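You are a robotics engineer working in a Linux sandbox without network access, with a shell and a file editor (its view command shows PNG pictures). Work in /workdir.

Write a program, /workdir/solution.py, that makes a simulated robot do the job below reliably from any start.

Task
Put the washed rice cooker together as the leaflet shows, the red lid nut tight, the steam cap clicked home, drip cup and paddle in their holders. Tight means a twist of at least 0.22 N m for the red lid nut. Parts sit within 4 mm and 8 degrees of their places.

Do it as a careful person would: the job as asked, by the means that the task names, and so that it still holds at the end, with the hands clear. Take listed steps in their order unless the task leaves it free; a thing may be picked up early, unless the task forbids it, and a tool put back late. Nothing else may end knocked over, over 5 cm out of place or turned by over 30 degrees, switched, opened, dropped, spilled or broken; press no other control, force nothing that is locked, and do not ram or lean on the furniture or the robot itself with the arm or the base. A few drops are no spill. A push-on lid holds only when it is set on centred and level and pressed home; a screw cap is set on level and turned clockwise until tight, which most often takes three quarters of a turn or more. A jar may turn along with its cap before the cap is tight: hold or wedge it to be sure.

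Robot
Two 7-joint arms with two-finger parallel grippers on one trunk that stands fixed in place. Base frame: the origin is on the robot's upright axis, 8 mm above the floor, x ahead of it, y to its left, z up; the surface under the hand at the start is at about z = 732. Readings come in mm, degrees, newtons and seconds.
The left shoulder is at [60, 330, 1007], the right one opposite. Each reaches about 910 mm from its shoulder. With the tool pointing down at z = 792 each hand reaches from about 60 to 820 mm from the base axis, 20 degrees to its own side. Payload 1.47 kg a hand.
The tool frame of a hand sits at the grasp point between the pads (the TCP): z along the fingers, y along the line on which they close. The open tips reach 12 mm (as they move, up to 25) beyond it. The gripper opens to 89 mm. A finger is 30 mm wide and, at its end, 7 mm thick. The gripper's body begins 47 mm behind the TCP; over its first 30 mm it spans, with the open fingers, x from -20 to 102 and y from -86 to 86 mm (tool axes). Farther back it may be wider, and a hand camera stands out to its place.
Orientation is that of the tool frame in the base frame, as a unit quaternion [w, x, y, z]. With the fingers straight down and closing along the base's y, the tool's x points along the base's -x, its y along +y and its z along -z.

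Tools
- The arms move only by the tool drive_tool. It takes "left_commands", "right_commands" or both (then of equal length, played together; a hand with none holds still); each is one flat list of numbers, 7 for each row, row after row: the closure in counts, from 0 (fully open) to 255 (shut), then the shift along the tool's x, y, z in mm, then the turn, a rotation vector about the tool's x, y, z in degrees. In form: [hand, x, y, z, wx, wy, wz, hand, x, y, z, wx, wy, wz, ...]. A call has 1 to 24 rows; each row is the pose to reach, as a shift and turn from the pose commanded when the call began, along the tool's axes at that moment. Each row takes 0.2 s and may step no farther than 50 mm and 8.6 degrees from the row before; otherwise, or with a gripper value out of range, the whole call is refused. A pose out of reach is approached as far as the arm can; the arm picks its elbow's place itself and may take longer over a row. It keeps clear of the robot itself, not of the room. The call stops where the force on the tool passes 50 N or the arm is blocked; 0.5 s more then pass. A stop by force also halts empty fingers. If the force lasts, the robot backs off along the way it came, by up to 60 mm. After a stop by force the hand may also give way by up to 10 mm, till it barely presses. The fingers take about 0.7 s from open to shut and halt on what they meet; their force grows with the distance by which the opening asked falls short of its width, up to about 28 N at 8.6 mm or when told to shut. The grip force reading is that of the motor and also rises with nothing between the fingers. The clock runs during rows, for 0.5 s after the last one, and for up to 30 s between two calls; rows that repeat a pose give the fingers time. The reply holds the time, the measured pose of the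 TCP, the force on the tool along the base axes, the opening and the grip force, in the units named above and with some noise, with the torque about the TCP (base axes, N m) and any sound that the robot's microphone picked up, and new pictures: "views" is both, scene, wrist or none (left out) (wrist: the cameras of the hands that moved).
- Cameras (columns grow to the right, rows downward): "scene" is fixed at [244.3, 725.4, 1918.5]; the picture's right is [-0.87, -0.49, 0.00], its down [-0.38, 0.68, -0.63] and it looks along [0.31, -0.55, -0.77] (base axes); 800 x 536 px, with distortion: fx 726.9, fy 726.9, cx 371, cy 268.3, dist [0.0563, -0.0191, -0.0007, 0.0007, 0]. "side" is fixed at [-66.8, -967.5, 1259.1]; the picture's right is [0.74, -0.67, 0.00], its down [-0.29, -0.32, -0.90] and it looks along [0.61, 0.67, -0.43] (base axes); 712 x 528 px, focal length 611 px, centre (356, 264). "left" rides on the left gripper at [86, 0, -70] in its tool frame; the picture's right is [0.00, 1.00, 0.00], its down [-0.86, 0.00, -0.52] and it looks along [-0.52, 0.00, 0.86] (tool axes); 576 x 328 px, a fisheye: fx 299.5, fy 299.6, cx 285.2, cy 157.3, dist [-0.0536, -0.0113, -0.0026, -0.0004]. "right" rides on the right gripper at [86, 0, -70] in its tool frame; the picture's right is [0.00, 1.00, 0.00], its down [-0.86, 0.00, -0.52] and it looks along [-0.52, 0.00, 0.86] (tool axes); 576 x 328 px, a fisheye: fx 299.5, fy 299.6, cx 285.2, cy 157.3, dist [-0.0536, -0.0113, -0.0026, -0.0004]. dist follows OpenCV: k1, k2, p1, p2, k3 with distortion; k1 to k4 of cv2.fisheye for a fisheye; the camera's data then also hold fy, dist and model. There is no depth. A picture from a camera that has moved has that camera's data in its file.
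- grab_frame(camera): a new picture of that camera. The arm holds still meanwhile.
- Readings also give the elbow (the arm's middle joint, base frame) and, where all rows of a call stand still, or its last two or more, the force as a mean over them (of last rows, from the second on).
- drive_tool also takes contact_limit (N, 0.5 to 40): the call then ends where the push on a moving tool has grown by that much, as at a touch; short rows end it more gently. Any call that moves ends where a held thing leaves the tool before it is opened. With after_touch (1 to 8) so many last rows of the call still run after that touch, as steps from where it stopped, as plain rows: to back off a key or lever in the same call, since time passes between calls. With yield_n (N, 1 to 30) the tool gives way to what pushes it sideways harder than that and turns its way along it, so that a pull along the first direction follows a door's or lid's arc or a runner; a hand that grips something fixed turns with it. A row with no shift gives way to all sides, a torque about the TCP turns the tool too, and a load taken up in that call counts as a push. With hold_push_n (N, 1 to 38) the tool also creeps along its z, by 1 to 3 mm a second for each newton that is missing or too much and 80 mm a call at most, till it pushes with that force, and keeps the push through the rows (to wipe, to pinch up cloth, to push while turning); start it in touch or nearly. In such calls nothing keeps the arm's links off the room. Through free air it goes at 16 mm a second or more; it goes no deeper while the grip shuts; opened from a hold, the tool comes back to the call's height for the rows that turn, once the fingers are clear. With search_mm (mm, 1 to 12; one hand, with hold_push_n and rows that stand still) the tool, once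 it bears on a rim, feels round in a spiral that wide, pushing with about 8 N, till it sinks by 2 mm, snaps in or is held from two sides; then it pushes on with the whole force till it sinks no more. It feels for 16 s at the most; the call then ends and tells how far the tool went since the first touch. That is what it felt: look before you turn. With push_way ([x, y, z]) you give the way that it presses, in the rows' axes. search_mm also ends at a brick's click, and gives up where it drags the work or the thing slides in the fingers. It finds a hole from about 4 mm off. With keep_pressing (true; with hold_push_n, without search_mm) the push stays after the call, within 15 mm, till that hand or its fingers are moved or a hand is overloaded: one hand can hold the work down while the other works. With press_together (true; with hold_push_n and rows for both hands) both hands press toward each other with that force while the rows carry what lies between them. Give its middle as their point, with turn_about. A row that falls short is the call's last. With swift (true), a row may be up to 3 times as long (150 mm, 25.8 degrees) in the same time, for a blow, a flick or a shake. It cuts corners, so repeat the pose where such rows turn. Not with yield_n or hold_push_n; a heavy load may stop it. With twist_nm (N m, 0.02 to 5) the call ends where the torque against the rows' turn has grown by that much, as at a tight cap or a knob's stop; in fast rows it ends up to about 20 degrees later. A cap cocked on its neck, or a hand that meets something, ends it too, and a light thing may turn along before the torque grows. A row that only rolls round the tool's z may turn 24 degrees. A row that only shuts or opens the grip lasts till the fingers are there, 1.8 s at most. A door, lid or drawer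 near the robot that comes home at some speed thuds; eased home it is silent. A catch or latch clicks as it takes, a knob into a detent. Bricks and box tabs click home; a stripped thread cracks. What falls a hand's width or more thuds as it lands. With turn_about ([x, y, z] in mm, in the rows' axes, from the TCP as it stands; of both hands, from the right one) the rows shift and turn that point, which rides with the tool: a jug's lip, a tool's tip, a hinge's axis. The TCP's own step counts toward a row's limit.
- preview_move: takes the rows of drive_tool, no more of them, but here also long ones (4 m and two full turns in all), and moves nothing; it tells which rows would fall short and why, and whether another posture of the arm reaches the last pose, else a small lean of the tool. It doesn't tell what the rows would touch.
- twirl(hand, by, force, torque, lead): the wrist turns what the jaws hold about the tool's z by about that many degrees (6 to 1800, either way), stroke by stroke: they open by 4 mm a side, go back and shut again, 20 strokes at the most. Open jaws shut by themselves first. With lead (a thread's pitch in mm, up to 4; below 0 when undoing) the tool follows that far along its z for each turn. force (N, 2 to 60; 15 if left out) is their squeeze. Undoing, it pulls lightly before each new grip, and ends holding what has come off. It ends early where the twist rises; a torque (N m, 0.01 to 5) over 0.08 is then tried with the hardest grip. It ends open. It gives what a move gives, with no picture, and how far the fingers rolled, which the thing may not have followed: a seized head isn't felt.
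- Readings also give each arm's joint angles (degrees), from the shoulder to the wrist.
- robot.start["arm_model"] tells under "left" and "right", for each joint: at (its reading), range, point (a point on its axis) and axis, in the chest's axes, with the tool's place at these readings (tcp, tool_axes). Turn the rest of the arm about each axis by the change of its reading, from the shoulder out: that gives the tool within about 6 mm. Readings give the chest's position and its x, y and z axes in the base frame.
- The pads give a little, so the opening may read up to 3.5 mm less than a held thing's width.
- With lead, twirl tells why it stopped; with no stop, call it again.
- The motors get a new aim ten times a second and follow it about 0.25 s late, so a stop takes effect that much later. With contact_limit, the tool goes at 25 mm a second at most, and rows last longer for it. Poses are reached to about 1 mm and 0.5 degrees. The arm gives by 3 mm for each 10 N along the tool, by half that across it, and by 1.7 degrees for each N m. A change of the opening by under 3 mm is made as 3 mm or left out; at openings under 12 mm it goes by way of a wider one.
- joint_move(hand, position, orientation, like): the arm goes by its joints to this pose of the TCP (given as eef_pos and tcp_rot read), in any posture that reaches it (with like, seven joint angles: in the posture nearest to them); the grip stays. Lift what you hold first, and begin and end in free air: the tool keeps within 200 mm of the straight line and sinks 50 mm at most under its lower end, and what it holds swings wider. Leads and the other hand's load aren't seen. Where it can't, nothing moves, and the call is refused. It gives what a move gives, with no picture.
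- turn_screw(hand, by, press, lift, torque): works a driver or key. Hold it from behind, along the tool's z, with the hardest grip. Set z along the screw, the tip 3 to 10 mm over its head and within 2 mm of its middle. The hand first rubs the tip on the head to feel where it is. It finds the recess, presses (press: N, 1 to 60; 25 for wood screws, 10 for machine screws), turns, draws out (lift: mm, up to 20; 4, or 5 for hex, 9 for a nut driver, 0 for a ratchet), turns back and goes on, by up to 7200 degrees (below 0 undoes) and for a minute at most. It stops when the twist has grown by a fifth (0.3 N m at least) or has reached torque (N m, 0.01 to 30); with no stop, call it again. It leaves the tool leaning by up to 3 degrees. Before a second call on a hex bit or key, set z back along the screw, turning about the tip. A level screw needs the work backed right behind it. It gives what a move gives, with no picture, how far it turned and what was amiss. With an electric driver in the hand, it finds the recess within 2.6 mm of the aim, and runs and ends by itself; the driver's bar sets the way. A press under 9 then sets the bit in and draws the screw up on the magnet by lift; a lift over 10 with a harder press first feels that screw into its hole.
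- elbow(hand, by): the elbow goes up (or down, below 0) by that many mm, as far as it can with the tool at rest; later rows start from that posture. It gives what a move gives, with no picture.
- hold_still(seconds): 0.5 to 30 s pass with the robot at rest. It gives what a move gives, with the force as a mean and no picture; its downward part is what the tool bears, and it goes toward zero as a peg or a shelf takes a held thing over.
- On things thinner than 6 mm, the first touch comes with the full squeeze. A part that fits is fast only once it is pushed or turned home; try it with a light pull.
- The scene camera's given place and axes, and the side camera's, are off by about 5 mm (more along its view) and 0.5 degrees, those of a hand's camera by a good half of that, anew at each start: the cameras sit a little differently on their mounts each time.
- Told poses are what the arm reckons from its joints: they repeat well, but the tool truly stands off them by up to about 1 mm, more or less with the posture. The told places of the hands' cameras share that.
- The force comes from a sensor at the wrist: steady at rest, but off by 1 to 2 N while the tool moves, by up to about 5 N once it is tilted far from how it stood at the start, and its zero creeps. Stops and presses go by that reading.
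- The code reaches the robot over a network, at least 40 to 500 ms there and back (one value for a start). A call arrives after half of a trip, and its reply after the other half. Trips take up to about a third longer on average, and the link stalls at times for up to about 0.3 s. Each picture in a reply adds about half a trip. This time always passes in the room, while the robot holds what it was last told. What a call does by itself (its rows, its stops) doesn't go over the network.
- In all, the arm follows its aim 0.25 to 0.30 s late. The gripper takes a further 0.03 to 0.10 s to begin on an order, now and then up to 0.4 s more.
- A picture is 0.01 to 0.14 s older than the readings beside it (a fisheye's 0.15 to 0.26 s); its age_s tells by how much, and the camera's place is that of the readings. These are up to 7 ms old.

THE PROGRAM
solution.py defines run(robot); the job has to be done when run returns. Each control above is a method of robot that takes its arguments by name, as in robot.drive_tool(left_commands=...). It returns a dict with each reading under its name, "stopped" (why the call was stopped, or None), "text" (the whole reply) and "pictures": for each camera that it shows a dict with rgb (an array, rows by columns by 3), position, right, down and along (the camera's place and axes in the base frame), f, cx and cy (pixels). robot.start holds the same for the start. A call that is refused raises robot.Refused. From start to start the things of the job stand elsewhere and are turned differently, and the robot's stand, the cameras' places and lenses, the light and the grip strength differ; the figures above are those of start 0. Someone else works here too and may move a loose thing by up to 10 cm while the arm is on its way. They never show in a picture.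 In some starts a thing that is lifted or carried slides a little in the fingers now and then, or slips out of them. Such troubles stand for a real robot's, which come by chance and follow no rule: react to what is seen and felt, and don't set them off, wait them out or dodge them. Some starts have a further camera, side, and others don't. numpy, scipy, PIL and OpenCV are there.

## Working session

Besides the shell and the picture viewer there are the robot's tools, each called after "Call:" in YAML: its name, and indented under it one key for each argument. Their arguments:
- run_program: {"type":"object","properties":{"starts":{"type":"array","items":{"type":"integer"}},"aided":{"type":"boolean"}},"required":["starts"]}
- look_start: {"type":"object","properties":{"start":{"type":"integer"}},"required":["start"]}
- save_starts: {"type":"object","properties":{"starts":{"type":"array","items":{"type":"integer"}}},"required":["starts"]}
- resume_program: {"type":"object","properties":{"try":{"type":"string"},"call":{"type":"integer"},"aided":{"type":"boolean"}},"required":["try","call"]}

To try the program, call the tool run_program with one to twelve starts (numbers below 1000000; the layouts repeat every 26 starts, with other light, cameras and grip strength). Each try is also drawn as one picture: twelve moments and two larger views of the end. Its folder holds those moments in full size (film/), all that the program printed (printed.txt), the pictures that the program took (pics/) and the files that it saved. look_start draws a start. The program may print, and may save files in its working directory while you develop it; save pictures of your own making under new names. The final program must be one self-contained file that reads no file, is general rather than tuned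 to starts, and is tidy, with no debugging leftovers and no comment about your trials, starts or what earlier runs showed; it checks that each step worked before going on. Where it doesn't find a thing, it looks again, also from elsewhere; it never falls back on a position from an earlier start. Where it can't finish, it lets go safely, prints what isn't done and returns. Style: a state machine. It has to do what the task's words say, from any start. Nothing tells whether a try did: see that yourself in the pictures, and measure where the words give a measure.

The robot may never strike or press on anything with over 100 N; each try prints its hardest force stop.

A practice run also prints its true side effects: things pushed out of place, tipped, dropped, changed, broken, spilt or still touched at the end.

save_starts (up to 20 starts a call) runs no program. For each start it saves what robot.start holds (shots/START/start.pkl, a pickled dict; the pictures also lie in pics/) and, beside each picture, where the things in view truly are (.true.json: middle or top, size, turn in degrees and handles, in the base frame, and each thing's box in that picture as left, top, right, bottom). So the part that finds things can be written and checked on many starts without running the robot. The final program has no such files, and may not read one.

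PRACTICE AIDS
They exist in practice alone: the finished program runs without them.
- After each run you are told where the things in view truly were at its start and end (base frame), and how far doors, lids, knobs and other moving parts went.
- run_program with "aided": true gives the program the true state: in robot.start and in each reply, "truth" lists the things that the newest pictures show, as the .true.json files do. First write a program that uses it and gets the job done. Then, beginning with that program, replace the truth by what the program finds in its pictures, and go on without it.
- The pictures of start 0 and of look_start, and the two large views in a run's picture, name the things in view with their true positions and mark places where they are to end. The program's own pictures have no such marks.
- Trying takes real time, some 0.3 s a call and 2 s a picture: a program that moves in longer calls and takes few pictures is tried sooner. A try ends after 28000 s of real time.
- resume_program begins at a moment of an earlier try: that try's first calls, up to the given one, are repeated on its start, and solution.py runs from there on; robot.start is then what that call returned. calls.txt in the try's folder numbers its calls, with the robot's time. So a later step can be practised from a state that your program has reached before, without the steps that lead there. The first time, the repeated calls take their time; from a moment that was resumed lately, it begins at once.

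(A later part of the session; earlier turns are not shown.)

```bash
cd /workdir; cat src/f_job.py
```

```text
# ---------------------------------------------------------------- the job

ATTEMPTS = 8
FAR, NEAR = 360, 230
PLAIN = .62
TIGHT = .31
PITCH = 1.25
STROKE = 240
NUT_OPENING = 55
OFF_CENTRE, PADDLE_OFF_CENTRE = 2.4, 3.2
PADDLE_PLAY, PADDLE_LEAN = 2, .9
OVERVIEW = {'left': [(140, 45), (140, 20), (400, 20), (400, 45)],
            'right': [(-180, 45), (-180, 20), (-480, 20), (-480, 45)]}
TABLE_TOUR = [(x, y) for y in (-660, -420, -180, 60, 300, 540) for x in (500, 800)]
PECKS = sorted(grid((3.9, 1.3), (3.9, 1.3), 0, 0, 0, 0), key=lambda peck: math.hypot(*peck))
TWISTS = [(0, 0, 0, 0, 0, angle) for angle in (.8, -.8, 1.6, -1.6)]
PROUD = {'nut': 4.5, 'cap': 1.5}
RECENTRE = {'gasket': 'insert', 'weight': 'lid', 'paddle': 'paddle', 'cup': 'lid'}


class Job:
    """The state machine. Each state is a method that returns the next state."""

    def __init__(self, robot):
        self.robot = robot
        self.arms = {side: Arm(robot, side) for side in ('left', 'right')}
        self.arm = self.arms['left']
        self.world = World()
        self.planner = Planner(self.world, {side: arm.chain for side, arm in self.arms.items()})
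        self.mounts = {}
        self.todo, self.done, self.on_block = list(ORDER), [], set(ON_BLOCK)
        self.failures, self.failed_moves = 0, []
        self.move = self.held = self.goal = self.rounds = None

    def run(self):
        state = self.survey
        while state:
            try:
                state = state()
            except (Trouble, self.robot.Refused) as trouble:
                print('Trouble:', trouble)
                self.failures += 1
                state = self.recover if self.failures < ATTEMPTS + 3 else None
        if self.todo:
            print('Not done:', ', '.join(KIT[name].label for name in self.todo))

    @property
    def name(self):
        return self.todo[0]

    @property
    def part(self):
        return KIT[self.name]

    # ------------------------------------------------------------ states: finding things

    def survey(self):
        """Looks over the whole table with both hands."""
        views = []
        for side, arm in self.arms.items():
            pictures = []
            for y, lean in OVERVIEW[side]:
                self.travel(arm, shifted(tool(0, lean), (500 + 4 * lean, y, 1080)))
                pictures.append((arm.picture(), arm.pose))
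            self.mounts[side], _ = camera_mount(pictures)
            views += [View(picture, hand, arm.width, self.mounts[side]) for picture, hand in pictures]
        self.world.take_stock(views)
        return self.look_again

    def look_again(self):
        """Takes closer looks for as long as something is missing."""
        for first in range(0, len(TABLE_TOUR), 2):
            if self.world.poses.keys() < KIT.keys():
                self.world.take_stock([view for place in TABLE_TOUR[first:first + 2]
                                       for view in self.looks_at(vec(*place, self.world.table), 2)])
        missing = [KIT[name].label for name in KIT if name not in self.world.poses]
        if missing:
            print('Not found:', ', '.join(missing))
            return self.finish
        self.planner.mark_table()
        return self.plan

    def search(self):
        """Looks for a part that is not where it was: first round its last place, then all over the table."""
        world, name, part = self.world, self.name, self.part
        last = vec(*world.poses[name][:2, 3], world.table)
        world.let_fall(name)
        tour = sorted((vec(*place, world.table) for place in TABLE_TOUR), key=lambda place: norm(place - last))
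        for place in [last] + tour:
            views = list(self.looks_at(place, 3))
            world.follow('body', self.done, views)
            world.follow('block', self.on_block, views)
            if self.stands_at(shifted(world.seat_of(name), PROUD.get(name, 0) * UP), place, views):
                return self.inspect if name in self.done else self.secure
            if name in ON_BLOCK and self.stands_at(world.poses['block'] @ part.on_block, place, views):
                self.on_block.add(name)
                return self.plan
            pose, merit = world.find_fallen(name, views, place, 230)
            if merit > SURE - .1 and part.rests:
                centre = part.centre(pose)
                pose, merit = world.find_fallen(name, list(self.looks_at(centre, 3, NEAR)), centre, 35)
            if merit > SURE:
                world.poses[name] = pose
                return self.plan
        print('Not found:', self.part.label)
        return self.finish

    # ------------------------------------------------------------ states: moving a part

    def plan(self):
        if not self.todo:
            return self.finish
        self.move = self.planner.next_move(self.name, self.world.seat_of(self.name), self.failed_moves)
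        self.use(self.move.side)
        return self.approach

    def approach(self):
        """Hovers over the part and sees exactly where it is."""
        arm, pick = self.arm, self.move.pick
        hand = pick.pose @ self.move.grip.pose
        hovers = [shifted(hand, 45 * way_off(hand) - back * hand[:3, 2]) for back in (25, 0)]
        arm.fingers(OPEN)
        self.travel(arm, hovers[np.isinf(arm.chain.solve(hovers, pick.joints)[1]).argmin()], pick.joints)
        spread = IN_PLACE if self.name in (*self.on_block, *self.done) else ON_TABLE
        view = self.look()
        pose, share = self.world.track(self.name, [view], pick.pose, spread, self.part.level(pick.pose))
        if self.world.certainty(self.name, [view], pose, share) < .42:
            raise Trouble('the %s is not where it was' % self.part.label)
        if self.name == 'cup' and self.failures and tilt_of(pose) < 10 and not self.world.opens_up(view, pose):
            return self.turn_cup
        self.world.poses[self.name] = pose
        return self.grasp

    def turn_cup(self):
        """The cup looks much the same on any narrow side, so after a fall these are tried in turn."""
        self.world.poses['cup'] = self.world.poses['cup'] @ tipped(90, self.part.middle, self.part.middle)
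        self.failures += 1
        return self.plan if self.failures < ATTEMPTS else self.finish

    def grasp(self):
        arm, grip, pose = self.arm, self.move.grip, self.world.poses[self.name]
        hand, hold = pose @ grip.pose, grip.hold
        up, feel = way_off(hand), hold.touch is not None and tilt_of(pose @ inv(hold.rest)) < 5
        arm.fingers(grip.opening)
        arm.reach(shifted(hand, 32 * up), PAD)
        if arm.sink(shifted(hand, 3 * feel * up), 4, up=up):
            if (arm.pose - hand)[:3, 3] @ up > 3 + 3 * feel:
                raise Trouble('the fingers met something on their way to the %s' % self.part.label)
            arm.nudge(1.5 * up)
        elif not feel:
            arm.settle(hand, PAD)
        if feel:
            arm.sink(shifted(hand, -5 * UP), 3, 1)
            arm.nudge(hold.touch * UP)
        arm.fingers(0)
        if not (-4.5 < arm.width - hold.width < 3 if hold.seats else 5 < arm.width < grip.opening - 3):
            raise Trouble('the fingers did not close on the %s' % self.part.label)
        self.held = inv(arm.pose) @ pose
        for either in self.arms.values():
            either.heard = ''
        if self.name in self.done:
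            return self.poise if self.name == 'paddle' else self.recentre
        return self.lift

    def lift(self):
        """Raises the part; on the table, it is first drawn clear of anything that overhangs it or pokes through it."""
        arm, part, pose = self.arm, self.part, self.world.poses[self.name]
        up = way_off(arm.pose)
        slides = self.name == 'gasket' or tilt_of(pose @ inv(self.move.grip.hold.rest)) < 5
        if slides and self.name not in self.on_block and apply(pose, part.hull)[:, 2].min() < self.world.table + 6:
            aside = self.planner.way_up(self.name, pose @ part.slant, up)
            self.rock(shifted(pose @ part.slant, aside), 2)
        arm.nudge(50 * up, 4)
        self.check_hold()
        return self.carry

    def carry(self):
        part, move = self.part, self.move
        self.goal = move.put.pose
        self.rounds = [PECKS[:1], PECKS[:1] + TWISTS * bool(part.points_at) + PECKS[1:9], PECKS[:1] + PECKS[9:21]]
        self.travel(self.arm, self.hand_for(self.goal @ part.slant, move.hover), move.put.joints)
        self.check_hold()
        self.on_block.discard(self.name)
        return self.align if move.kind == 'seat' else self.set_down

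    def set_down(self):
        """Rests the part on the table."""
        arm, slant = self.arm, self.part.slant
        if not arm.sink(self.hand_for(self.goal @ slant, 4), 3):
            arm.sink(self.hand_for(self.goal, -30), 3, 1.5)
        if tilt_of(slant):
            self.rock(arm.pose @ self.held @ inv(slant), 1, contact_limit=5)
        self.check_hold()
        self.world.poses[self.name] = shifted(self.goal, (arm.pose @ self.held - self.goal)[:3, 3] * (1, 1, 0))
        self.let_go()
        if self.failures >= ATTEMPTS:
            return self.finish
        return self.plan if self.move.kind == 'relay' and self.move.grip.hold.cost < ASKEW else self.search

    def align(self):
        """Sees the part and its seat in one picture, and brings the part over the seat."""
        arm, part = self.arm, self.part
        for _ in range(4):
            view = self.look()
            self.check_hold()
            self.see_held(view)
            self.see_cooker([view], part.host)
            self.goal = self.world.nearest_seat(self.name) @ self.move.cant
            hover = self.hand_for(self.goal @ part.slant, np.clip(self.height(), part.entry + 14, part.entry + 30))
            if norm((hover - arm.pose)[:3, 3]) < 5 and norm(turn_of(inv(hover) @ arm.pose)) < 3:
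                break
            arm.glide(hover, 5, 2)
            arm.check_way()
        return self.lower

    def lower(self):
        """Lowers the part into its seat. Where it stays on the rim, looks anew and feels round a few times."""
        arm, entry, slant, proud = self.arm, self.part.entry, self.part.slant, PROUD.get(self.name, 0)
        above = entry + 4
        for peck in self.rounds.pop(0):
            goal = varied(self.goal, [peck])[0]
            arm.reach(self.hand_for(goal @ slant, above), self.held[:3, 3])
            landed = (tilt_of(slant) > 0 and not self.tip_in(goal)) or self.slide_in(goal)
            self.check_hold()
            if landed and self.height() < proud + self.tips_clear() + 3.5 + tilt_of(slant) / 2:
                return self.poise if self.name == 'paddle' else self.release
            if not landed:
                break
            if not tilt_of(slant):
                above = self.height() + 3
        self.rock(goal @ slant, max(entry + 14, above + 5))
        if not self.rounds:
            raise Trouble('the %s does not go into its seat' % self.part.label)
        return self.align

    def recentre(self):
        """Slides a part that has crept aside back to the middle of its seat."""
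        self.goal = self.world.centred(self.name)
        self.arm.reach(self.hand_for(self.goal, 0), self.held[:3, 3])
        return self.release

    def poise(self):
        """The paddle does not stand by itself, so it is laid against a wall of its holder, all but upright."""
        seat, mouth = self.world.nearest_seat('paddle'), frame(self.part.entry * UP)
        now = inv(seat) @ self.arm.pose @ self.held
        if self.name in self.done:
            side, wall = np.sign(now[0, 2]), (now @ mouth)[0, 3]
        else:
            side = np.sign((seat - self.world.poses['body'])[:3, 3] @ seat[:3, 0])
            wall = PADDLE_PLAY * side
        self.goal = varied(seat, [(wall, 0, now[2, 3], 0, side * PADDLE_LEAN, 0)], mouth)[0]
        self.arm.nudge(1.5 * UP)
        self.arm.reach(self.hand_for(self.goal, 1), self.held[:3, 3])
        return self.release

    def release(self):
        self.world.poses[self.name] = shifted(self.goal @ inv(self.move.cant), PROUD.get(self.name, 0) * UP)
        self.let_go()
        return self.inspect if self.name in self.done else self.check

    def check(self):
        """Sees whether the part sits where it should."""
        views = itertools.chain([self.look()], self.looks_at(self.part.centre(self.goal), 2, NEAR))
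        if not any(self.see_cooker([view], self.name) for view in views):
            raise Trouble('the %s is not in its seat' % self.part.label)
        return self.secure

    def secure(self):
        return {'nut': self.take_nut, 'cap': self.press_cap}.get(self.name, self.advance)

    def advance(self):
        print('The %s is in place.' % self.part.label)
        self.done.append(self.todo.pop(0))
        self.failures, self.failed_moves = 0, []
        if self.done[-1] in RECENTRE:
            self.todo.insert(0, RECENTRE[self.done[-1]])
            return self.inspect
        return self.plan

    def inspect(self):
        """Sees whether a part with play has stayed near enough to the middle of its seat."""
        poses, name = self.world.poses, self.name
        if name == 'paddle':
            views, allowed = self.looks_at(apply(poses[name], 70 * UP), 3, 280), PADDLE_OFF_CENTRE
        else:
            views, allowed = self.looks_at(KIT['body'].centre(poses['body']), 1, 310), OFF_CENTRE
        if not self.see_cooker(list(views), name) and self.failures < 2:
            raise Trouble('the %s has left its seat' % self.part.label)
        off = apply(self.world.centred(name) - poses[name], self.part.hull[:, 2].max() / 2 * UP)
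        if norm(off[:2]) > allowed and self.failures < 3:
            self.failures += 1
        else:
            self.todo.pop(0)
            self.failures = 0
        return self.plan

    # ------------------------------------------------------------ states: nut and cap

    def take_nut(self):
        """Sets the nearer hand round the nut. It comes in leaning, which needs less reach than upright."""
        nut = self.world.poses['nut'][:3, 3]
        self.use(min(self.arms, key=lambda side: norm(nut - self.arms[side].chain.shoulder)))
        arm = self.arm
        arm.fingers(NUT_OPENING)
        self.travel(arm, self.at_nut(nut + 35 * UP, 12))
        arm.reach(self.at_nut(nut + 26 * UP, 8), PAD)
        if arm.sink(self.at_nut(nut, 8), 4):
            raise Trouble('the fingers met something on their way to the nut')
        arm.glide(self.at_nut(nut, 0))
        return self.run_down

    def run_down(self):
        """Turns the nut in long strokes until it meets resistance."""
        for _ in range(10):
            self.regrip_nut(STROKE / 2)
            if not self.arm.screw(STROKE, 10, PITCH, twist_nm=.15):
                return self.tighten
        raise Trouble('the nut does not take')

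    def tighten(self):
        """Turns the nut in small steps until the wrist reads enough torque."""
        arm = self.arm
        idle = self.regrip_nut(0)
        for _ in range(40):
            arm.screw(2, 10, PITCH)
            if arm.torque[2] - idle > TIGHT:
                return self.leave_nut
        return self.run_down

    def leave_nut(self):
        arm, poses = self.arm, self.world.poses
        arm.fingers(NUT_OPENING)
        nut = vec(*arm.aim[:2, 3], self.world.seat_of('nut')[2, 3])
        arm.screw(turn_of(inv(arm.aim) @ self.at_nut(nut, 0))[2], 23)
        arm.glide(self.at_nut(nut + 30 * UP, 10), 10)
        arm.glide(self.at_nut(nut + 60 * UP, 25))
        poses['nut'] = frame(nut)
        view = self.look()
        self.see_cooker([view], 'lid')
        self.see_cooker([view], 'nut')
        return self.advance

    def press_cap(self):
        """Presses the cap with the shut fingertips, ever harder, until it is heard to snap."""
        top = apply(self.world.poses['cap'], 26 * UP)
        side, hand, tip = self.planner.poke(top, self.arm.side)
        self.use(side)
        arm = self.arm
        arm.fingers(0)
        self.travel(arm, shifted(hand, 35 * UP))
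        arm.reach(shifted(hand, 6 * UP), tip)
        idle = arm.force
        arm.sink(shifted(hand, -10 * UP), 4, 2)
        for _ in range(18):
            load = arm.force - idle
            if self.snapped() or load[2] > 42 or not arm.nudge(load * (.5, .5, 0) - 3.5 * UP):
                break
        arm.glide(shifted(hand, 35 * UP), 10)
        if not self.snapped():
            raise Trouble('the steam cap did not click')
        self.world.poses['cap'] = self.world.seat_of('cap')
        return self.advance

    # ------------------------------------------------------------ states: trouble and end

    def recover(self):
        """Frees the hand after trouble, and goes on to look for the part."""
        arm = self.arm
        self.failed_moves += [self.move] * bool(self.move)
        if self.held is not None:
            self.world.poses[self.name] = arm.pose @ self.held
            if arm.width > 3:
                return self.put_aside
        self.held = None
        if arm.closure == 255:
            arm.fingers(max(self.move.grip.opening, arm.width + 10))
        arm.nudge(45 * UP, 10)
        if not self.todo or self.failures >= ATTEMPTS:
            return self.finish
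        return self.survey if self.planner.area is None else self.search

    def put_aside(self):
        """Takes the part to a free spot; if that has failed already, sets it down on what is under it."""
        if self.move.kind == 'aside':
            pose = self.world.poses[self.name] @ inv(self.part.slant)
            self.goal = shifted(pose, (self.world.table - apply(pose, self.part.hull)[:, 2].min()) * UP)
            return self.set_down
        self.move = self.planner.way_out(self.name, self.move)
        self.arm.nudge(10 * UP, 5)
        return self.carry

    def finish(self):
        for arm in self.arms.values():
            self.park(arm)

    # ------------------------------------------------------------ helpers

    def travel(self, arm, goal, seed=None):
        """Takes the arm to goal. A load is ferried gently, unless the wrist would pass through its straight posture."""
        joints, strain = arm.chain.solve([goal], seed)
        if not np.isfinite(strain[0]):
            raise Trouble('a pose is out of the %s arm\'s reach' % arm.side)
        load = (self.name, self.held) if self.held is not None and arm is self.arm else None
        gentle = bool(load) and min(arm.joints[5], joints[0, 5]) > STRAIGHT_WRIST
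        for start, end in self.planner.route(arm, goal, joints[0], load, gentle):
            if not gentle:
                arm.swing(*end)
            elif unit((start[0] - end[0])[:3, 3])[2] > .7:
                arm.ferry(start, end, contact_limit=8)
            else:
                arm.ferry(start, end)

    def park(self, arm):
        outward = np.sign(arm.chain.shoulder[1])
        goal = shifted(tool(20 * outward, 20), (400, 460 * outward, 1080))
        if norm((goal - arm.pose)[:3, 3]) > 10:
            self.travel(arm, goal)

    def use(self, side):
        """Makes this the working arm, with the other one out of its way."""
        for arm in self.arms.values():
            if arm.side != side:
                self.park(arm)
        self.arm = self.arms[side]

    def look(self):
        return View(self.arm.picture(), self.arm.pose, self.arm.width, self.mounts[self.arm.side])

    def looks_at(self, place, count, distance=FAR):
        """Yields up to count views of the place from above, each from elsewhere."""
        for side, pose, joints in self.planner.viewpoints(place, distance, self.todo[:1])[:count]:
            self.use(side)
            self.travel(self.arm, pose, joints)
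            self.arm.fingers(OPEN)
            yield self.look()

    def sight(self, name, pose, views, least):
        """How surely the views show a thing about at pose; where that is more than least, notes its place."""
        world = self.world
        if not views:
            return 0
        if name == 'paddle':
            pose, share = world.hunt(name, views, varied(pose, grid(0, 0, 0, 0, (8, 2), 0)), LEANING, frame(), 5)
        else:
            pose, share = world.track(name, views, pose, ON_TABLE if name == 'insert' else IN_PLACE)
        if name == 'pin' and not world.fills(name, views, pose):  # the red ring round its hole looks alike
            return 0
        if name == self.name and not self.part.rests and world.is_cocked(name, views, pose, share):
            return 0
        certainty = world.certainty(name, views, pose, share)
        if certainty > least:
            world.poses[name] = pose
        return certainty

    def stands_at(self, pose, place, views):
        """Whether the views of a place plainly show the part at a pose near it."""
        return norm((pose[:3, 3] - place)[:2]) < 200 and self.sight(self.name, pose, views, PLAIN) > PLAIN

    def see_cooker(self, views, name):
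        """Places the cooker as the views see it, then one of its parts on it; tells whether that part was seen."""
        poses = self.world.poses
        before = poses['body']
        hidden = sum(map(len, self.world.shown('body', before, views))) < 23
        body = 0 if hidden else self.sight('body', before, views, SURE)
        self.world.move(self.done, poses['body'] @ inv(before))
        part = body if name == 'body' else self.sight(name, poses[name], views, SURE)
        if not hidden and max(body, part) < .15:
            raise Trouble('the %s is not where it should be' % KIT[name].label)
        return part > SURE

    def see_held(self, view):
        """Sees how the part sits in the fingers; it may have slid down, drooped or swivelled."""
        world, prior = self.world, view.hand @ self.held
        pose, share = world.track(self.name, [view], prior, IN_HAND, inv(self.held) @ frame(PAD))
        pivot = inv(prior) @ frame(apply(view.hand, PAD), (0, 0, bearing(view.hand[:3, 1]) - 90))
        droop = abs(self.held[1, 3]) > 30 and (18, 6)
        for doubtful, middle, spans in ((.8, -9, (0, 0, (6, 4), droop, 0, 0)),
                                        (.5, 14, (not droop and (10, 10), 0, (28, 14), droop, (24, 12), 0))):
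            if share < doubtful:
                guesses = varied(shifted(prior, middle * UP), grid(*spans), pivot)
                slid, better = world.hunt(self.name, [view], guesses, SLID, pivot, 14)
                pose, share = (slid, better) if better > share + .2 else (pose, share)
        if share < .42:
            raise Trouble('the %s does not sit in the fingers as it should' % self.part.label)
        self.held, world.poses[self.name] = inv(view.hand) @ pose, pose

    def snapped(self):
        return any('snap' in arm.heard for arm in self.arms.values())

    def hand_for(self, pose, above):
        return shifted(pose, above * UP) @ inv(self.held)

    def height(self):
        """How far the held part is above its goal."""
        return (self.arm.pose @ self.held - self.goal)[2, 3]

    def check_hold(self):
        if self.arm.width < 3:
            raise Trouble('the %s slipped out of the fingers' % self.part.label)

    def let_go(self):
        self.arm.fingers(self.move.grip.opening)
        self.held = None
        self.arm.nudge(48 * UP, 10)

    def rock(self, pose, above, **options):
        """Eases the part to that much above pose, its low edge on a straight line; tells whether it got there."""
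        hull = self.part.hull
        edge = apply(self.held, hull[apply(self.part.slant, hull)[:, 2].argmin()])
        return self.arm.glide(self.hand_for(pose, above), 5, 1.2, edge, **options)

    def tip_in(self, goal):
        """Dips the low edge of a slanted part into its seat and levels it on the way down; tells whether it got in."""
        arm, part = self.arm, self.part
        return not arm.sink(self.hand_for(goal @ part.slant, part.entry - 4), 3, 2) \
            and self.rock(goal, part.entry - 40, contact_limit=6)

    def slide_in(self, goal):
        """Feels the part straight down towards goal; tells whether it got as far as it can go."""
        arm, entry, proud = self.arm, self.part.entry, PROUD.get(self.name, 0)
        if self.tips_clear():
            arm.sink(self.hand_for(goal, self.tips_clear() + 1.5), 3, 1.5)
            return True
        landed = any(arm.sink(self.hand_for(goal, depth), 3, stride) for depth, stride in
                     ((entry - 4, 2), (proud + 3, 4), (proud - 12, 1.2)) if depth < self.height())
        if proud + 2 < self.height() < entry - 2.5:
            arm.sink(self.hand_for(goal, proud - 1), 7, 1.5)
        return landed

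    def tips_clear(self):
        """How high the gasket has to stay for the fingertips under its flange to keep off the pot's rim."""
        tips = apply(inv(self.held), [(x, 0, tip_reach(self.arm.width)) for x in (-15, 15)])
        return max(self.part.entry - tips[:, 2].min(), 2) if self.name == 'gasket' else 0

    def at_nut(self, foot, lean):
        """The hand's pose with its pads beside a nut that stands at foot."""
        hand = shifted(tool(bearing(foot - self.arm.chain.shoulder), lean), foot + 14 * UP)
        return hand @ frame(-PAD)

    def regrip_nut(self, back):
        """Opens, unwinds the wrist by whole flats to about back and shuts; gives the open hand's torque reading."""
        arm = self.arm
        arm.fingers(NUT_OPENING)
        arm.screw(-60 * round((arm.chain.roll_sense * arm.joints[6] + back) / 60), 23)
        place = (*self.world.poses['body'][:2, 3], self.world.seat_of('nut')[2, 3] + 30)
        arm.reach(shifted(tool(bearing(arm.pose[:3, 0]), 0), place), PAD)
        idle = arm.torque[2]
        arm.fingers(0)
        if abs(arm.width - KIT['nut'].holds[0].width) > 5:
            raise Trouble('the fingers did not close on the nut')
        return idle


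def run(robot):
    Job(robot).run()
```

```bash
cd /workdir; cat src/c_vision.py
```

```text
# ---------------------------------------------------------------- seeing

TABLE_ABOUT = 732
SURE = .52
FLAT_TOPS = ('block', 'lid')
ON_TABLE = (3, 3, .7, 0, 0, 3)
IN_PLACE = (1.5, 1.5, .7, 0, 0, 1)
IN_HAND = (2, .5, 2, 1.5, 3, 1.5)
LEANING = (1.5, 1.5, .7, 0, 3, 1)
SLID = (3, .5, 4, 3, 3, 1.5)
SEARCHED = (9, 9, 1, 0, 0, 9)
PROPPED = (9, 9, 12, 9, 9, 9)
COCKED = (2, 2, 3, 3, 3, 1)
STEEP = [spin(turn) @ tipped(tilt, 0, 0) for tilt in (48, 72) for turn in range(0, 360, 20)]


class View:
    """A picture from a hand's fisheye camera, with maps of its edges and colours."""

    def __init__(self, picture, hand, opening, mount):
        told = frame(picture['position'], turn_of(np.transpose([picture[k] for k in ('right', 'down', 'along')])))
        self.pose, self.hand = told @ mount, hand
        self.focal, self.centre = vec(picture['f'], picture['fy']), vec(picture['cx'], picture['cy'])
        self.bend = np.r_[picture['dist'][::-1], 1]
        rgb = picture['rgb'].astype(np.float32)
        self.light = cv2.GaussianBlur((rgb / 255) ** 2.2, (0, 0), .6)
        self.log = np.log(cv2.GaussianBlur(rgb, (0, 0), .9) + 12)
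        gx, gy = (cv2.Sobel(self.log, cv2.CV_32F, *way, scale=1 / 8) for way in ((1, 0), (0, 1)))
        xx, yy, xy = (gx * gx).mean(2), (gy * gy).mean(2), (gx * gy).mean(2)
        self.grain = cv2.GaussianBlur(np.dstack([xx - yy, 2 * xy]) / (xx + yy + .035 ** 2)[..., None], (0, 0), .8)
        rows, columns = np.indices(rgb.shape[:2])
        self.clear = (np.hypot(columns - self.centre[0], rows - self.centre[1]) < .98 * self.focal[0]).astype(np.uint8)
        self.clear[:3] = self.clear[-14:] = self.clear[:, :3] = self.clear[:, -3:] = 0
        for box in finger_boxes(opening) if opening is not None else ():
            self.blot(self.clear, apply(hand, box.outline()))
        warmth = cv2.blur(self.log @ WARMER, (5, 5))
        self.bare = np.clip(1.9 - warmth + np.percentile(warmth[self.clear > 0], 25), .25, 1)

    def project(self, points):
        local = (points - self.pose[:3, 3]) @ self.pose[:3, :3]
        r = np.hypot(local[..., 0], local[..., 1]) + 1e-9
        angle = np.minimum(np.arctan2(r, local[..., 2]), 1.35)
        return local[..., :2] * (angle * np.polyval(self.bend, angle ** 2) / r)[..., None] * self.focal + self.centre

    def blot(self, mask, points, value=0):
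        cv2.fillConvexPoly(mask, cv2.convexHull(self.project(points).round().astype(np.int32)), value)

    def overlooks(self, places, steepness=.68):
        """Whether the camera looks down on each place steeply enough."""
        return unit(self.pose[:3, 3] - places)[..., 2] > steepness

    def faces(self, place):
        return unit(place - self.pose[:3, 3]) @ self.pose[:3, 2] > .35

    def shows(self, place):
        return self.overlooks(place, .45) and self.lookup(self.clear, self.project(place))

    def lookup(self, image, pixels):
        index = np.clip(pixels + .5, 0, vec(*image.shape[1::-1]) - 1).astype(np.int32)
        return image[index[..., 1], index[..., 0]]

    def trace(self, poses, edges):
        """Pixels and normals in the picture of edges placed at each of the poses."""
        turn = poses[:, :3, :3].transpose(0, 2, 1)
        points = edges[:, :3] @ turn + poses[:, None, :3, 3]
        pixels = self.project(points)
        return pixels, unit(self.project(points + .2 * edges[:, 3:] @ turn) - pixels)[..., ::-1] * (-1, 1)

    def snap(self, pixels, normals, reach):
        """How far along each normal the nearest strong edge lies; nan where there is none."""
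        steps = np.arange(-reach - 1, reach + 1.1, .5)
        line = pixels[:, None] + normals[:, None] * steps[:, None]
        along = normals[:, None, ::-1] * (-1, 1)
        profile = sum(cv2.remap(self.light, (line + k * along).astype(np.float32), None, cv2.INTER_CUBIC)
                      for k in (-1.2, 0, 1.2)).clip(0) / 3
        slope = norm(profile[:, 2:] - profile[:, :-2])
        shade = np.log(profile ** (1 / 2.2) + .08)
        contrast = norm(shade[:, 4:] - shade[:, :-4])
        before, here, after = slope[:, :-2], slope[:, 1:-1], slope[:, 2:]
        free = self.lookup(self.clear, line) > 0
        peak = (here >= before) & (here > after) & (contrast > .07) & free[:, 4:] & free[:, :-4]
        merit = peak * np.sqrt(contrast) * np.exp(-.8 * (steps[2:-2] / reach) ** 2)
        offset = steps[2:-2] + .25 * (before - after) / np.minimum(before - 2 * here + after, -1e-9)
        best = np.arange(len(pixels)), merit.argmax(1)
        return np.where(peak[best], offset[best], np.nan)


class Patch:
    """A view's pixels round a centre, and how far each of them has the colours of a part."""

    def __init__(self, view, part, centre):
        width = 2 * part.radius + 26
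        size = int(min(width / .7, 220))
        self.view, self.part = view, part
        self.zoom = size * norm(centre - view.pose[:3, 3]) / (view.focal[0] * width)
        self.offset = size / 2 - self.zoom * view.project(centre)
        mask, log = (cv2.warpAffine(image, np.c_[self.zoom * np.eye(2), self.offset], (size, size))
                     for image in (view.clear, view.log))
        self.mask = mask > 0
        self.ends = np.cumsum([len(solid.outline()) for solid in part.solids])[:-1]
        self.colours = []
        for blob in part.blobs if self.mask.any() else ():
            values = log[self.mask] @ blob.colour
            ground, peak = np.percentile(values, (35, 96))
            self.colours.append(np.clip((values - ground) / max(peak - ground, 1.1) * 4 - 1.8, 0, 1))

    def overlap(self, pose):
        """How many pixels lie both in the part's silhouette and its colours, and how many in either or are hidden."""
        corners = self.view.project(apply(pose, self.part.hull)) * self.zoom + self.offset
        outlines = [cv2.convexHull(points) for points in np.split(corners.round().astype(np.int32), self.ends)]
        counts = np.zeros(2)
        for blob, colour in zip(self.part.blobs, self.colours):
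            shape = np.zeros(self.mask.shape, np.uint8)
            for outline in outlines[blob.first:]:
                cv2.fillConvexPoly(shape, outline, 1)
            seen = shape[self.mask]
            counts += colour @ seen * vec(1, -1) + (0, colour.sum() + .6 * seen.sum() + .4 * shape.sum())
        return counts


def resemblance(patches, pose):
    both, either = sum(patch.overlap(pose) for patch in patches)
    return both / (either + 1)


def climb(patches, pose, steps):
    """Shifts and turns a part by the steps (6 sizes, base axes) for as long as its silhouettes fit better."""
    best, steps = resemblance(patches, pose), np.diag(steps)[np.flatnonzero(steps)]
    for _ in range(6):
        before = best
        for step in np.r_[steps, -steps]:
            trial = varied(pose, [step], patches[0].part.level(pose))[0]
            pose, best = best_fit([(pose, best), (trial, resemblance(patches, trial))])
        if best == before:
            break
    return pose, best


def agreement(views, edges, poses):
    """For each pose, how well the edges (one array for each view) lie on edges of the pictures."""
    total, seen = np.zeros(len(poses)), np.zeros(len(poses))
    for view, lines in zip(views, edges):
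        pixels, normals = view.trace(poses, lines)
        grain, clear = view.lookup(view.grain, pixels), view.lookup(view.clear, pixels)
        x, y = normals[..., 0], normals[..., 1]
        total += (clear * (grain[..., 0] * (x * x - y * y) + grain[..., 1] * 2 * x * y)).sum(1)
        seen += clear.sum(1)
    return total / np.maximum(seen, .6 * max(map(len, edges)) + 1)


def varied(pose, changes, pivot=frame()):
    """The pose shifted and turned by each row (x, y, z, turn about x, y, z) of changes, in its frame pivot."""
    changes = np.array(changes, float)
    steps = np.tile(np.eye(4), (len(changes), 1, 1))
    steps[:, :3, :3], steps[:, :3, 3] = rotation(changes[:, 3:]), changes[:, :3]
    return pose @ pivot @ steps @ inv(pivot)


def grid(*spans):
    """All combinations of values; each span is (limit, step), or 0 for a value that stays 0."""
    return list(itertools.product(*(np.arange(-span[0], span[0] + 1e-6, span[1]) if span else [0] for span in spans)))


def sweep(views, edges, pose, changes, pivot=frame()):
    poses = varied(pose, changes, pivot)
    scores = [agreement(views, edges, some) for some in np.array_split(poses, 1 + len(poses) // 2000)]
    return poses[np.concatenate(scores).argmax()]


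def fit(views, edges, guess, spread, prior=None, pivot=frame(), reaches=(4, 3, 2, 2)):
    """Refines a pose on the pictures' edges, with spread (6 sigmas) round prior. Gives it and its share of hits."""
    pose, prior = guess, guess if prior is None else prior
    stiffness = 1 / np.square(np.maximum(spread, 1e-3))
    for reach in reaches:
        probes = varied(pose, np.r_[np.zeros((1, 6)), .01 * np.eye(6)], pivot)
        slopes, offsets = [], []
        for view, lines in zip(views, edges):
            pixels, normals = view.trace(probes, lines)
            clear = view.lookup(view.clear, pixels[0]) > 0
            if clear.any():
                slopes.append(((pixels[1:] - pixels[0]) * normals[0]).sum(2).T[clear] / .01)
                offsets.append(view.snap(pixels[0, clear], normals[0, clear], reach))
        if not offsets:
            return guess, 0
        slopes, offsets = np.vstack(slopes), np.nan_to_num(np.concatenate(offsets), nan=1e3)
        away, step = inv(prior @ pivot) @ pose @ pivot, np.zeros(6)
        for scale in np.geomspace(reach, reach / 2.2, 6):
            weights = 1 / (1 + ((offsets - slopes @ step) / scale) ** 2) ** 2
            step = np.linalg.solve(slopes.T @ (slopes * weights[:, None]) + np.diag(stiffness),
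                                   slopes.T @ (weights * offsets) - stiffness * np.r_[away[:3, 3], turn_of(away)])
        pose = varied(pose, [step], pivot)[0]
    return pose, (abs(offsets - slopes @ step) < 1).sum() / max(len(offsets), .35 * max(map(len, edges)), 10)


def best_fit(fits):
    return max(fits, key=lambda found: found[1])


def camera_mount(pictures):
    """How the camera really sits against its told place, from (picture, hand pose) pairs with open fingers."""
    views = [View(picture, hand, None, frame()) for picture, hand in pictures]
    for view in views:
        view.pose = inv(view.hand) @ view.pose
    edges = [np.vstack([line.edges() for line in OPEN_FINGERS])] * len(views)
    guesses = varied(frame(), grid((9, .75), (9, .75), (6, 2), 0, 0, 0))
    seen, share = best_fit(fit(views, edges, guess, (5, 5, 5, .3, .3, .3), frame(), frame(CAMERA_AT))
                           for guess in guesses[np.argsort(-agreement(views, edges, guesses))[:4]])
    return inv(views[0].pose) @ inv(seen) @ views[0].pose, share


class World:
    """Where the table and the things are believed to be."""

    def __init__(self):
        self.table = TABLE_ABOUT
        self.poses = {}

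    def gap(self, points, skip=(), extra=None):
        """Distance of each point from the nearest thing."""
        gap = np.full(points.shape[:-1], 150.0)
        for name, pose in {**self.poses, **(extra or {})}.items():
            near = norm(points - pose[:3, 3]) < 260
            if name not in skip and near.any():
                local = apply(inv(pose), points[near])
                gap[near] = np.min([gap[near]] + [solid.distance(local) for solid in KIT[name].solids], 0)
        return gap

    def edges(self, name, pose, views):
        """For each view, those of the thing's marks that nothing hides."""
        return [self.visible(name, pose, view.pose[:3, 3]) for view in views]

    def shown(self, name, pose, views):
        """For each view, those of the thing's marks that are in its picture."""
        return [lines[view.lookup(view.clear, view.project(apply(pose, lines[:, :3]))) > 0]
                for view, lines in zip(views, self.edges(name, pose, views))]

    def certainty(self, name, views, pose, share):
        """How sure a fit is: its hits count as far as the pictures' edges also run the way of the marks."""
        return math.sqrt(1.2 * share * max(agreement(views, self.shown(name, pose, views), pose[None])[0], 0))

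    def visible(self, name, pose, eye):
        marks = [*KIT[name].marks, *KIT[name].underside * (tilt_of(pose) > 30)]
        lines = np.vstack([mark.edges(apply(inv(pose), eye)) for mark in marks])
        return lines[self.in_sight(apply(pose, lines[:, :3]), eye, extra={name: pose})]

    def in_sight(self, points, eye, skip=(), extra=None):
        rays = points[..., None, :] + unit(eye - points)[..., None, :] * np.linspace(2.5, 5, 50).cumsum()[:, None]
        return self.gap(rays, skip, extra).min(-1) > -.3

    def track(self, name, views, prior, spread, pivot=frame()):
        """Fits a thing that is expected near prior; a fit farther off wins only where it is clearly better."""
        edges = self.edges(name, prior, views)
        near, share = fit(views, edges, prior, spread, prior, pivot)
        loosest = np.argsort(spread[:3])[1:]
        guess = sweep(views, edges, prior, grid(*(i in loosest and (3 * spread[i], .7) for i in range(6))), pivot)
        far, better = fit(views, self.edges(name, guess, views), guess, spread, prior, pivot)
        return (far, better) if better > share + .08 else (near, share)

    def hunt(self, name, views, guesses, spread, pivot, reach):
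        """The best fit of a thing that may be up to reach pixels off any of the guesses."""
        reaches = np.geomspace(reach, 2, 5).round()
        rough = [(*fit(views, self.edges(name, guess, views), guess, spread, guess, pivot, reaches), guess)
                 for guess in guesses]
        return best_fit(fit(views, self.edges(name, pose, views), pose, spread, guess, pivot)
                        for pose, _, guess in sorted(rough, key=lambda found: -found[1])[:6])

    def follow(self, name, riders, views):
        """Finds a thing in the views again if it was shoved aside, and moves its riders along with it."""
        old = self.poses[name]
        views = [view for view in views if view.shows(KIT[name].centre(old))]
        if len(views) > 1 and self.track(name, views, old, ON_TABLE)[1] < .45:
            edges = [lines[::1 + len(lines) // 50] for lines in self.edges(name, old, views[:1])]
            guess = sweep(views[:1], edges, old, grid((105, 3), (105, 3), 0, 0, 0, (44, 4)))
            pose, share = self.hunt(name, views, varied(guess, grid(0, 0, 0, 0, 0, (40, 8))), SEARCHED, frame(), 8)
            if share > .6:
                self.move([name, *riders], pose @ inv(old))

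    def move(self, names, change):
        self.poses.update({name: change @ self.poses[name] for name in names})

    def let_fall(self, name):
        """Takes a lost part to be over whatever is under its last place, as high as it could stick up."""
        part, place = KIT[name], self.poses[name][:2, 3]
        for height in range(250, 0, -10):
            self.poses[name] = frame((*place, self.table + height)) @ part.attitudes()[0]
            if self.leeway(apply(self.poses[name], part.hull), name).min() < part.radius / 2:
                break

    def places(self, around=(680, -70), reach=(350, 750), height=0):
        return vec(*around[:2], self.table + height) + grid((reach[0], 7), (reach[1], 7), 0)

    def uncovered(self, view, name, plain=(), margin=0):
        """The view without the pixels that show known things, but for this one and the flat tops of the plain ones."""
        mask, rest = np.ones_like(view.clear), copy.copy(view)
        for other in KIT:
            if other != name and other in self.poses and view.faces(self.poses[other][:3, 3]):
                for i, solid in enumerate(KIT[other].solids):
                    view.blot(mask, apply(self.poses[other], solid.outline()), int(other in plain and i < 2))
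        rest.clear = view.clear * cv2.erode(mask, np.ones((2 * margin + 1,) * 2))
        return rest

    def likeness(self, name, views, centres, on_table, spokes):
        """For each centre, how well the colours along the spokes round it suit the thing."""
        total, seen, blobs = np.zeros(len(centres)), np.zeros(len(centres)), KIT[name].blobs
        for view in views:
            near = view.overlooks(centres, .68 if on_table else .45)
            for blob in blobs:
                inner, outer = (view.project(centres[near, None] + r * spokes) for r in (blob.inner, blob.outer))
                clear, image = view.lookup(view.clear, inner) * view.lookup(view.clear, outer), view.log @ blob.colour
                excess = np.clip(view.lookup(image, inner) - view.lookup(image, outer), -.5 * on_table, 1)
                total[near] += (clear * excess * (view.lookup(view.bare, outer) if on_table else 1)).sum(1)
                seen[near] += clear.sum(1)
        return total / np.maximum(seen, (10 if on_table else 20) * len(blobs))

    def candidates(self, name, views, centres, on_table, lean=frame()):
        """The few centres, clear of the other things, at which the colours best suit the thing at this lean."""
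        spokes, found = apply(lean, Ring(1, 0).edges()[:, :3]), []
        scores = self.likeness(name, views, centres, on_table, spokes)
        for _ in range(40):
            if scores.max(initial=0) < .27 or len(found) == 5:
                break
            centre, score = centres[scores.argmax()], scores.max()
            scores[norm(centres - centre) < 25] = 0
            low = vec(*centre[:2], min(centre[2], self.table + 20)) if on_table else centre
            if self.gap(low + .8 * KIT[name].blobs[0].inner * spokes, (name,)).min() > 0:
                found.append((centre, score))
        return found

    def find(self, name, views, places, leeway=1):
        """The pose in which the thing stands upright at one of the places, and how sure that is."""
        part, fits = KIT[name], [(None, 0)]
        middle, spread = frame(part.middle * UP), (9, 9, leeway, 0, 0, 9)
        circular = isinstance(part.marks[0], Ring)
        outline = part.marks[0].edges() if circular else World().visible(name, frame(), 1e4 * UP)
        span = (min(.6 * (part.blobs[0].outer - part.blobs[0].inner), 27.5), 2.5)
        changes = grid(span, span, leeway > 4 and (leeway, 4), 0, 0, not circular and (180, 6))
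        bare = [self.uncovered(view, name) for view in views]
        for centre, score in self.candidates(name, bare, places + part.middle * UP, True):
            if math.sqrt(score) < best_fit(fits)[1]:
                break
            near = [view for view in views if view.overlooks(centre)]
            pose = sweep(near, [outline] * len(near), frame(centre) @ inv(middle), changes)
            pose, _ = fit(near, [outline] * len(near), pose, spread)
            guesses = [self.aligned(name, near, pose)] if circular else [pose, pose @ spin(90)]
            pose, share = self.hunt(name, near, guesses, spread, middle, 4)
            fits.append((pose, share * math.sqrt(score)))
        return best_fit(fits)

    def aligned(self, name, views, pose):
        """A thing with a round outline at pose, turned about its axis so that its other marks fit as well."""
        part = KIT[name]
        if part.turns == ROUND or not isinstance(part.marks[0], Ring):
            return pose
        marks = np.vstack([mark.edges(1e4 * UP) for mark in part.marks[1:]])
        return sweep(views, [marks] * len(views), pose, grid(0, 0, 0, 0, 0, (180, 1)))

    def find_fallen(self, name, views, around, reach):
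        """The pose of a part that lies near around in any way, and how sure that is."""
        part = KIT[name]
        step = 7 + part.blobs[0].inner / 20
        centres = vec(*around[:2], self.table + 108) + grid((reach, step), (reach, step), (102, step))
        centres = centres[self.leeway(centres, name) < part.radius]
        if part.rests:
            return self.find_tumbled(name, views, centres)
        fits = [self.find(name, views, self.places(around, (reach, reach)))]
        for leans in ([frame()], STEEP):
            if best_fit(fits)[1] < .7:
                pose, merit = self.find_propped(name, views, centres, step, leans)
                fits.append((pose, merit - .1))
                centres = centres[self.gap(centres, (name,)) < part.radius / 2]
        return best_fit(fits)

    def leeway(self, points, name):
        """Distance of each point from the table or the nearest thing but this one."""
        return np.minimum(self.gap(points, (name,)), points[..., 2] - self.table)

    def unsettled(self, name, pose):
        """How far a part at pose would float above what is under it, or sink into it."""
        return abs(self.leeway(apply(pose, KIT[name].hull), name).min())

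    def find_tumbled(self, name, views, centres):
        """The pose of a small part near one of the centres, by its silhouettes and edges, and how sure that is."""
        part, fits = KIT[name], [(None, 0)]
        views = [self.uncovered(view, name, FLAT_TOPS, 3) for view in views]
        for centre, _ in self.candidates(name, views, centres, False):
            near = [view for view in views if view.shows(centre) and self.in_sight(centre, view.pose[:3, 3], (name,))]
            patches = [Patch(view, part, centre) for view in near]
            rough = [climb(patches, shifted(pose, centre - part.centre(pose)), (3, 3, 3, 0, 0, 0))
                     for pose in part.attitudes() * (len(near) > 1)]
            for pose, _ in sorted(rough, key=lambda found: -found[1])[:10]:
                for steps, doubt in (((1.5, 1.5, 1.5, 0, 0, 6), 0), ((1.5, 1.5, 1.5, 6, 6, 6), .07)):
                    pose, _ = climb(patches, pose, steps)
                    edges = self.edges(name, pose, near)
                    pose, _ = fit(near, edges, pose, 2 * vec(*steps), pivot=part.level(pose), reaches=(5, 4, 3, 2, 2))
                    merit = math.sqrt(resemblance(patches, pose) * max(agreement(near, edges, pose[None])[0], 0) * 1.6)
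                    fits.append((pose, merit - doubt - np.clip(.015 * (self.unsettled(name, pose) - 2), 0, .15)))
        return best_fit(fits)

    def fills(self, name, views, pose):
        """Whether a part's silhouettes at pose have its colours."""
        part = KIT[name]
        return resemblance([Patch(self.uncovered(view, name, FLAT_TOPS, 3), part, part.centre(pose))
                            for view in views], pose) > .42

    def is_cocked(self, name, views, pose, share):
        """Whether a wide part with this share of hits fits clearly better when it is allowed to tilt."""
        tilted, better = fit(views, self.edges(name, pose, views), pose, COCKED, pivot=KIT[name].level(pose))
        return tilt_of(tilted) > 1.4 and better > share + .1

    def opens_up(self, view, pose):
        """Whether the top of the cup at pose is its mouth, which has a bright rim."""
        rim = rectangle(24, 10, 47.5).edges()[:, None]
        across = rim[..., :3] + np.cross(rim[..., 3:], UP) * np.r_[-5, -4, -1.5:2:.5][:, None]
        shade = view.lookup(view.log, view.project(apply(pose, across))).mean(2)
        return np.median(shade[:, 2:].max(1) - shade[:, :2].max(1)) > .02

    def find_propped(self, name, views, centres, step, leans):
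        """The pose of a large round part that lies on or against others at about one of the leans, and its merit."""
        part, fits = KIT[name], [(None, 0)]
        middle, span = frame(part.middle * UP), (1.6 * step, .4 * step)
        attitudes = [spin(turn) @ tipped(tilt, part.middle, 0) for tilt in (-35, -10, 22) for turn in range(0, 360, 24)]
        rough = [(shifted(lean, centre), score) for lean in leans
                 for centre, score in self.candidates(name, views, centres, False, lean)]
        over_seat = part.centre(self.seat_of(name)) + step * UP
        hunch = [(frame(over_seat), 1)] if sum(bool(view.shows(over_seat)) for view in views) > 1 else []
        for about, score in sorted(rough, key=lambda found: -found[1])[:3] + hunch:
            near, guesses = [view for view in views if view.overlooks(about[:3, 3], .45)], []
            edges = [part.marks[0].edges()] * len(near)
            for pose in about @ attitudes:
                pose = sweep(near, edges, pose, grid(span, span, span, 0, 0, 0))
                guesses.append(fit(near, edges, pose, PROPPED, pivot=middle, reaches=(8, 5, 3, 2)))
            guesses.sort(key=lambda found: -found[1])
            pose, share = self.hunt(name, near, [self.aligned(name, near, pose) for pose, _ in guesses[:8]],
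                                    PROPPED, middle, 4)
            if self.unsettled(name, pose) < 9 and self.gap(apply(pose, [part.hull.mean(0)]), (name,))[0] > 0:
                details = [lines[abs(norm(lines[:, :2]) - part.marks[0].radius) > 3]
                           for lines in self.shown(name, pose, near)]  # the outlines of these parts are much alike
                _, detail = fit(near, details, pose, np.zeros(6), reaches=(2,))
                fits.append((pose, math.sqrt(share * detail * min(1, 2 * score))))
        return best_fit(fits)

    def find_block(self, views):
        """The block hardly stands out from the table, so it is found from the red pin in it."""
        home = KIT['pin'].on_block
        pin, _ = self.find('pin', views, self.places(height=home[2, 3]))
        if pin is None:
            return None, 0
        near = [view for view in views if view.overlooks(pin[:3, 3])]
        outline = [KIT['block'].marks[0].edges()] * len(near)
        pose = sweep(near, outline, pin @ inv(home), grid((2, 2), (2, 2), 0, 0, 0, (180, 2)), home)
        return fit(near, outline, pose, (9, 9, 1, 0, 0, 9))

    def set_block(self, pose, names):
        self.poses['block'] = pose
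        self.poses.update({name: pose @ KIT[name].on_block for name in names})

    def take_stock(self, views):
        """Looks for the things that are not known yet; the first of them also gives the table's height."""
        for name in SEARCH_ORDER:
            if name not in self.poses:
                pose, merit = self.find_block(views) if name == 'block' else \
                    self.find(name, views, self.places(), leeway=3 if self.poses else 24)
                if merit > SURE:
                    self.poses[name] = pose
                    self.table = np.median([self.poses[known][2, 3] for known in SEARCH_ORDER if known in self.poses])
                    if name == 'block':
                        self.set_block(pose, ON_BLOCK)
        for name in self.poses.keys() & SEARCH_ORDER:
            self.poses[name][2, 3] = self.table

    def seat_of(self, name):
        """Where the part belongs. Parts with play in their host are drawn towards the body's axis."""
        part, body = KIT[name], self.poses['body']
        seat = self.poses[part.host] @ part.seat
        if part.host in ('pot', 'gasket'):
            seat[:2, 3] = (seat[:2, 3] + body[:2, 3]) / 2
        if part.points_at:
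            return frame(seat[:3, 3], (0, 0, bearing(apply(body, part.points_at) - seat[:3, 3])))
        return seat

    def nearest_seat(self, name):
        """Of the ways in which the part fits its seat, the one that takes the least turning."""
        part, pose, seat = KIT[name], self.poses[name], self.seat_of(name)
        if part.turns == ROUND:
            return frame(seat[:3, 3], (0, 0, bearing(pose[:3, 0])))
        return min((seat @ spin(turn) for turn in part.turns), key=lambda turned: norm(turn_of(inv(pose) @ turned)))

    def centred(self, name):
        """The middle of the play that a seated part has."""
        pose = self.poses[name]
        if KIT[name].host == 'body':
            return self.nearest_seat(name)
        return shifted(pose, (self.poses['body'] - pose)[:3, 3] * (1, 1, 0))
```

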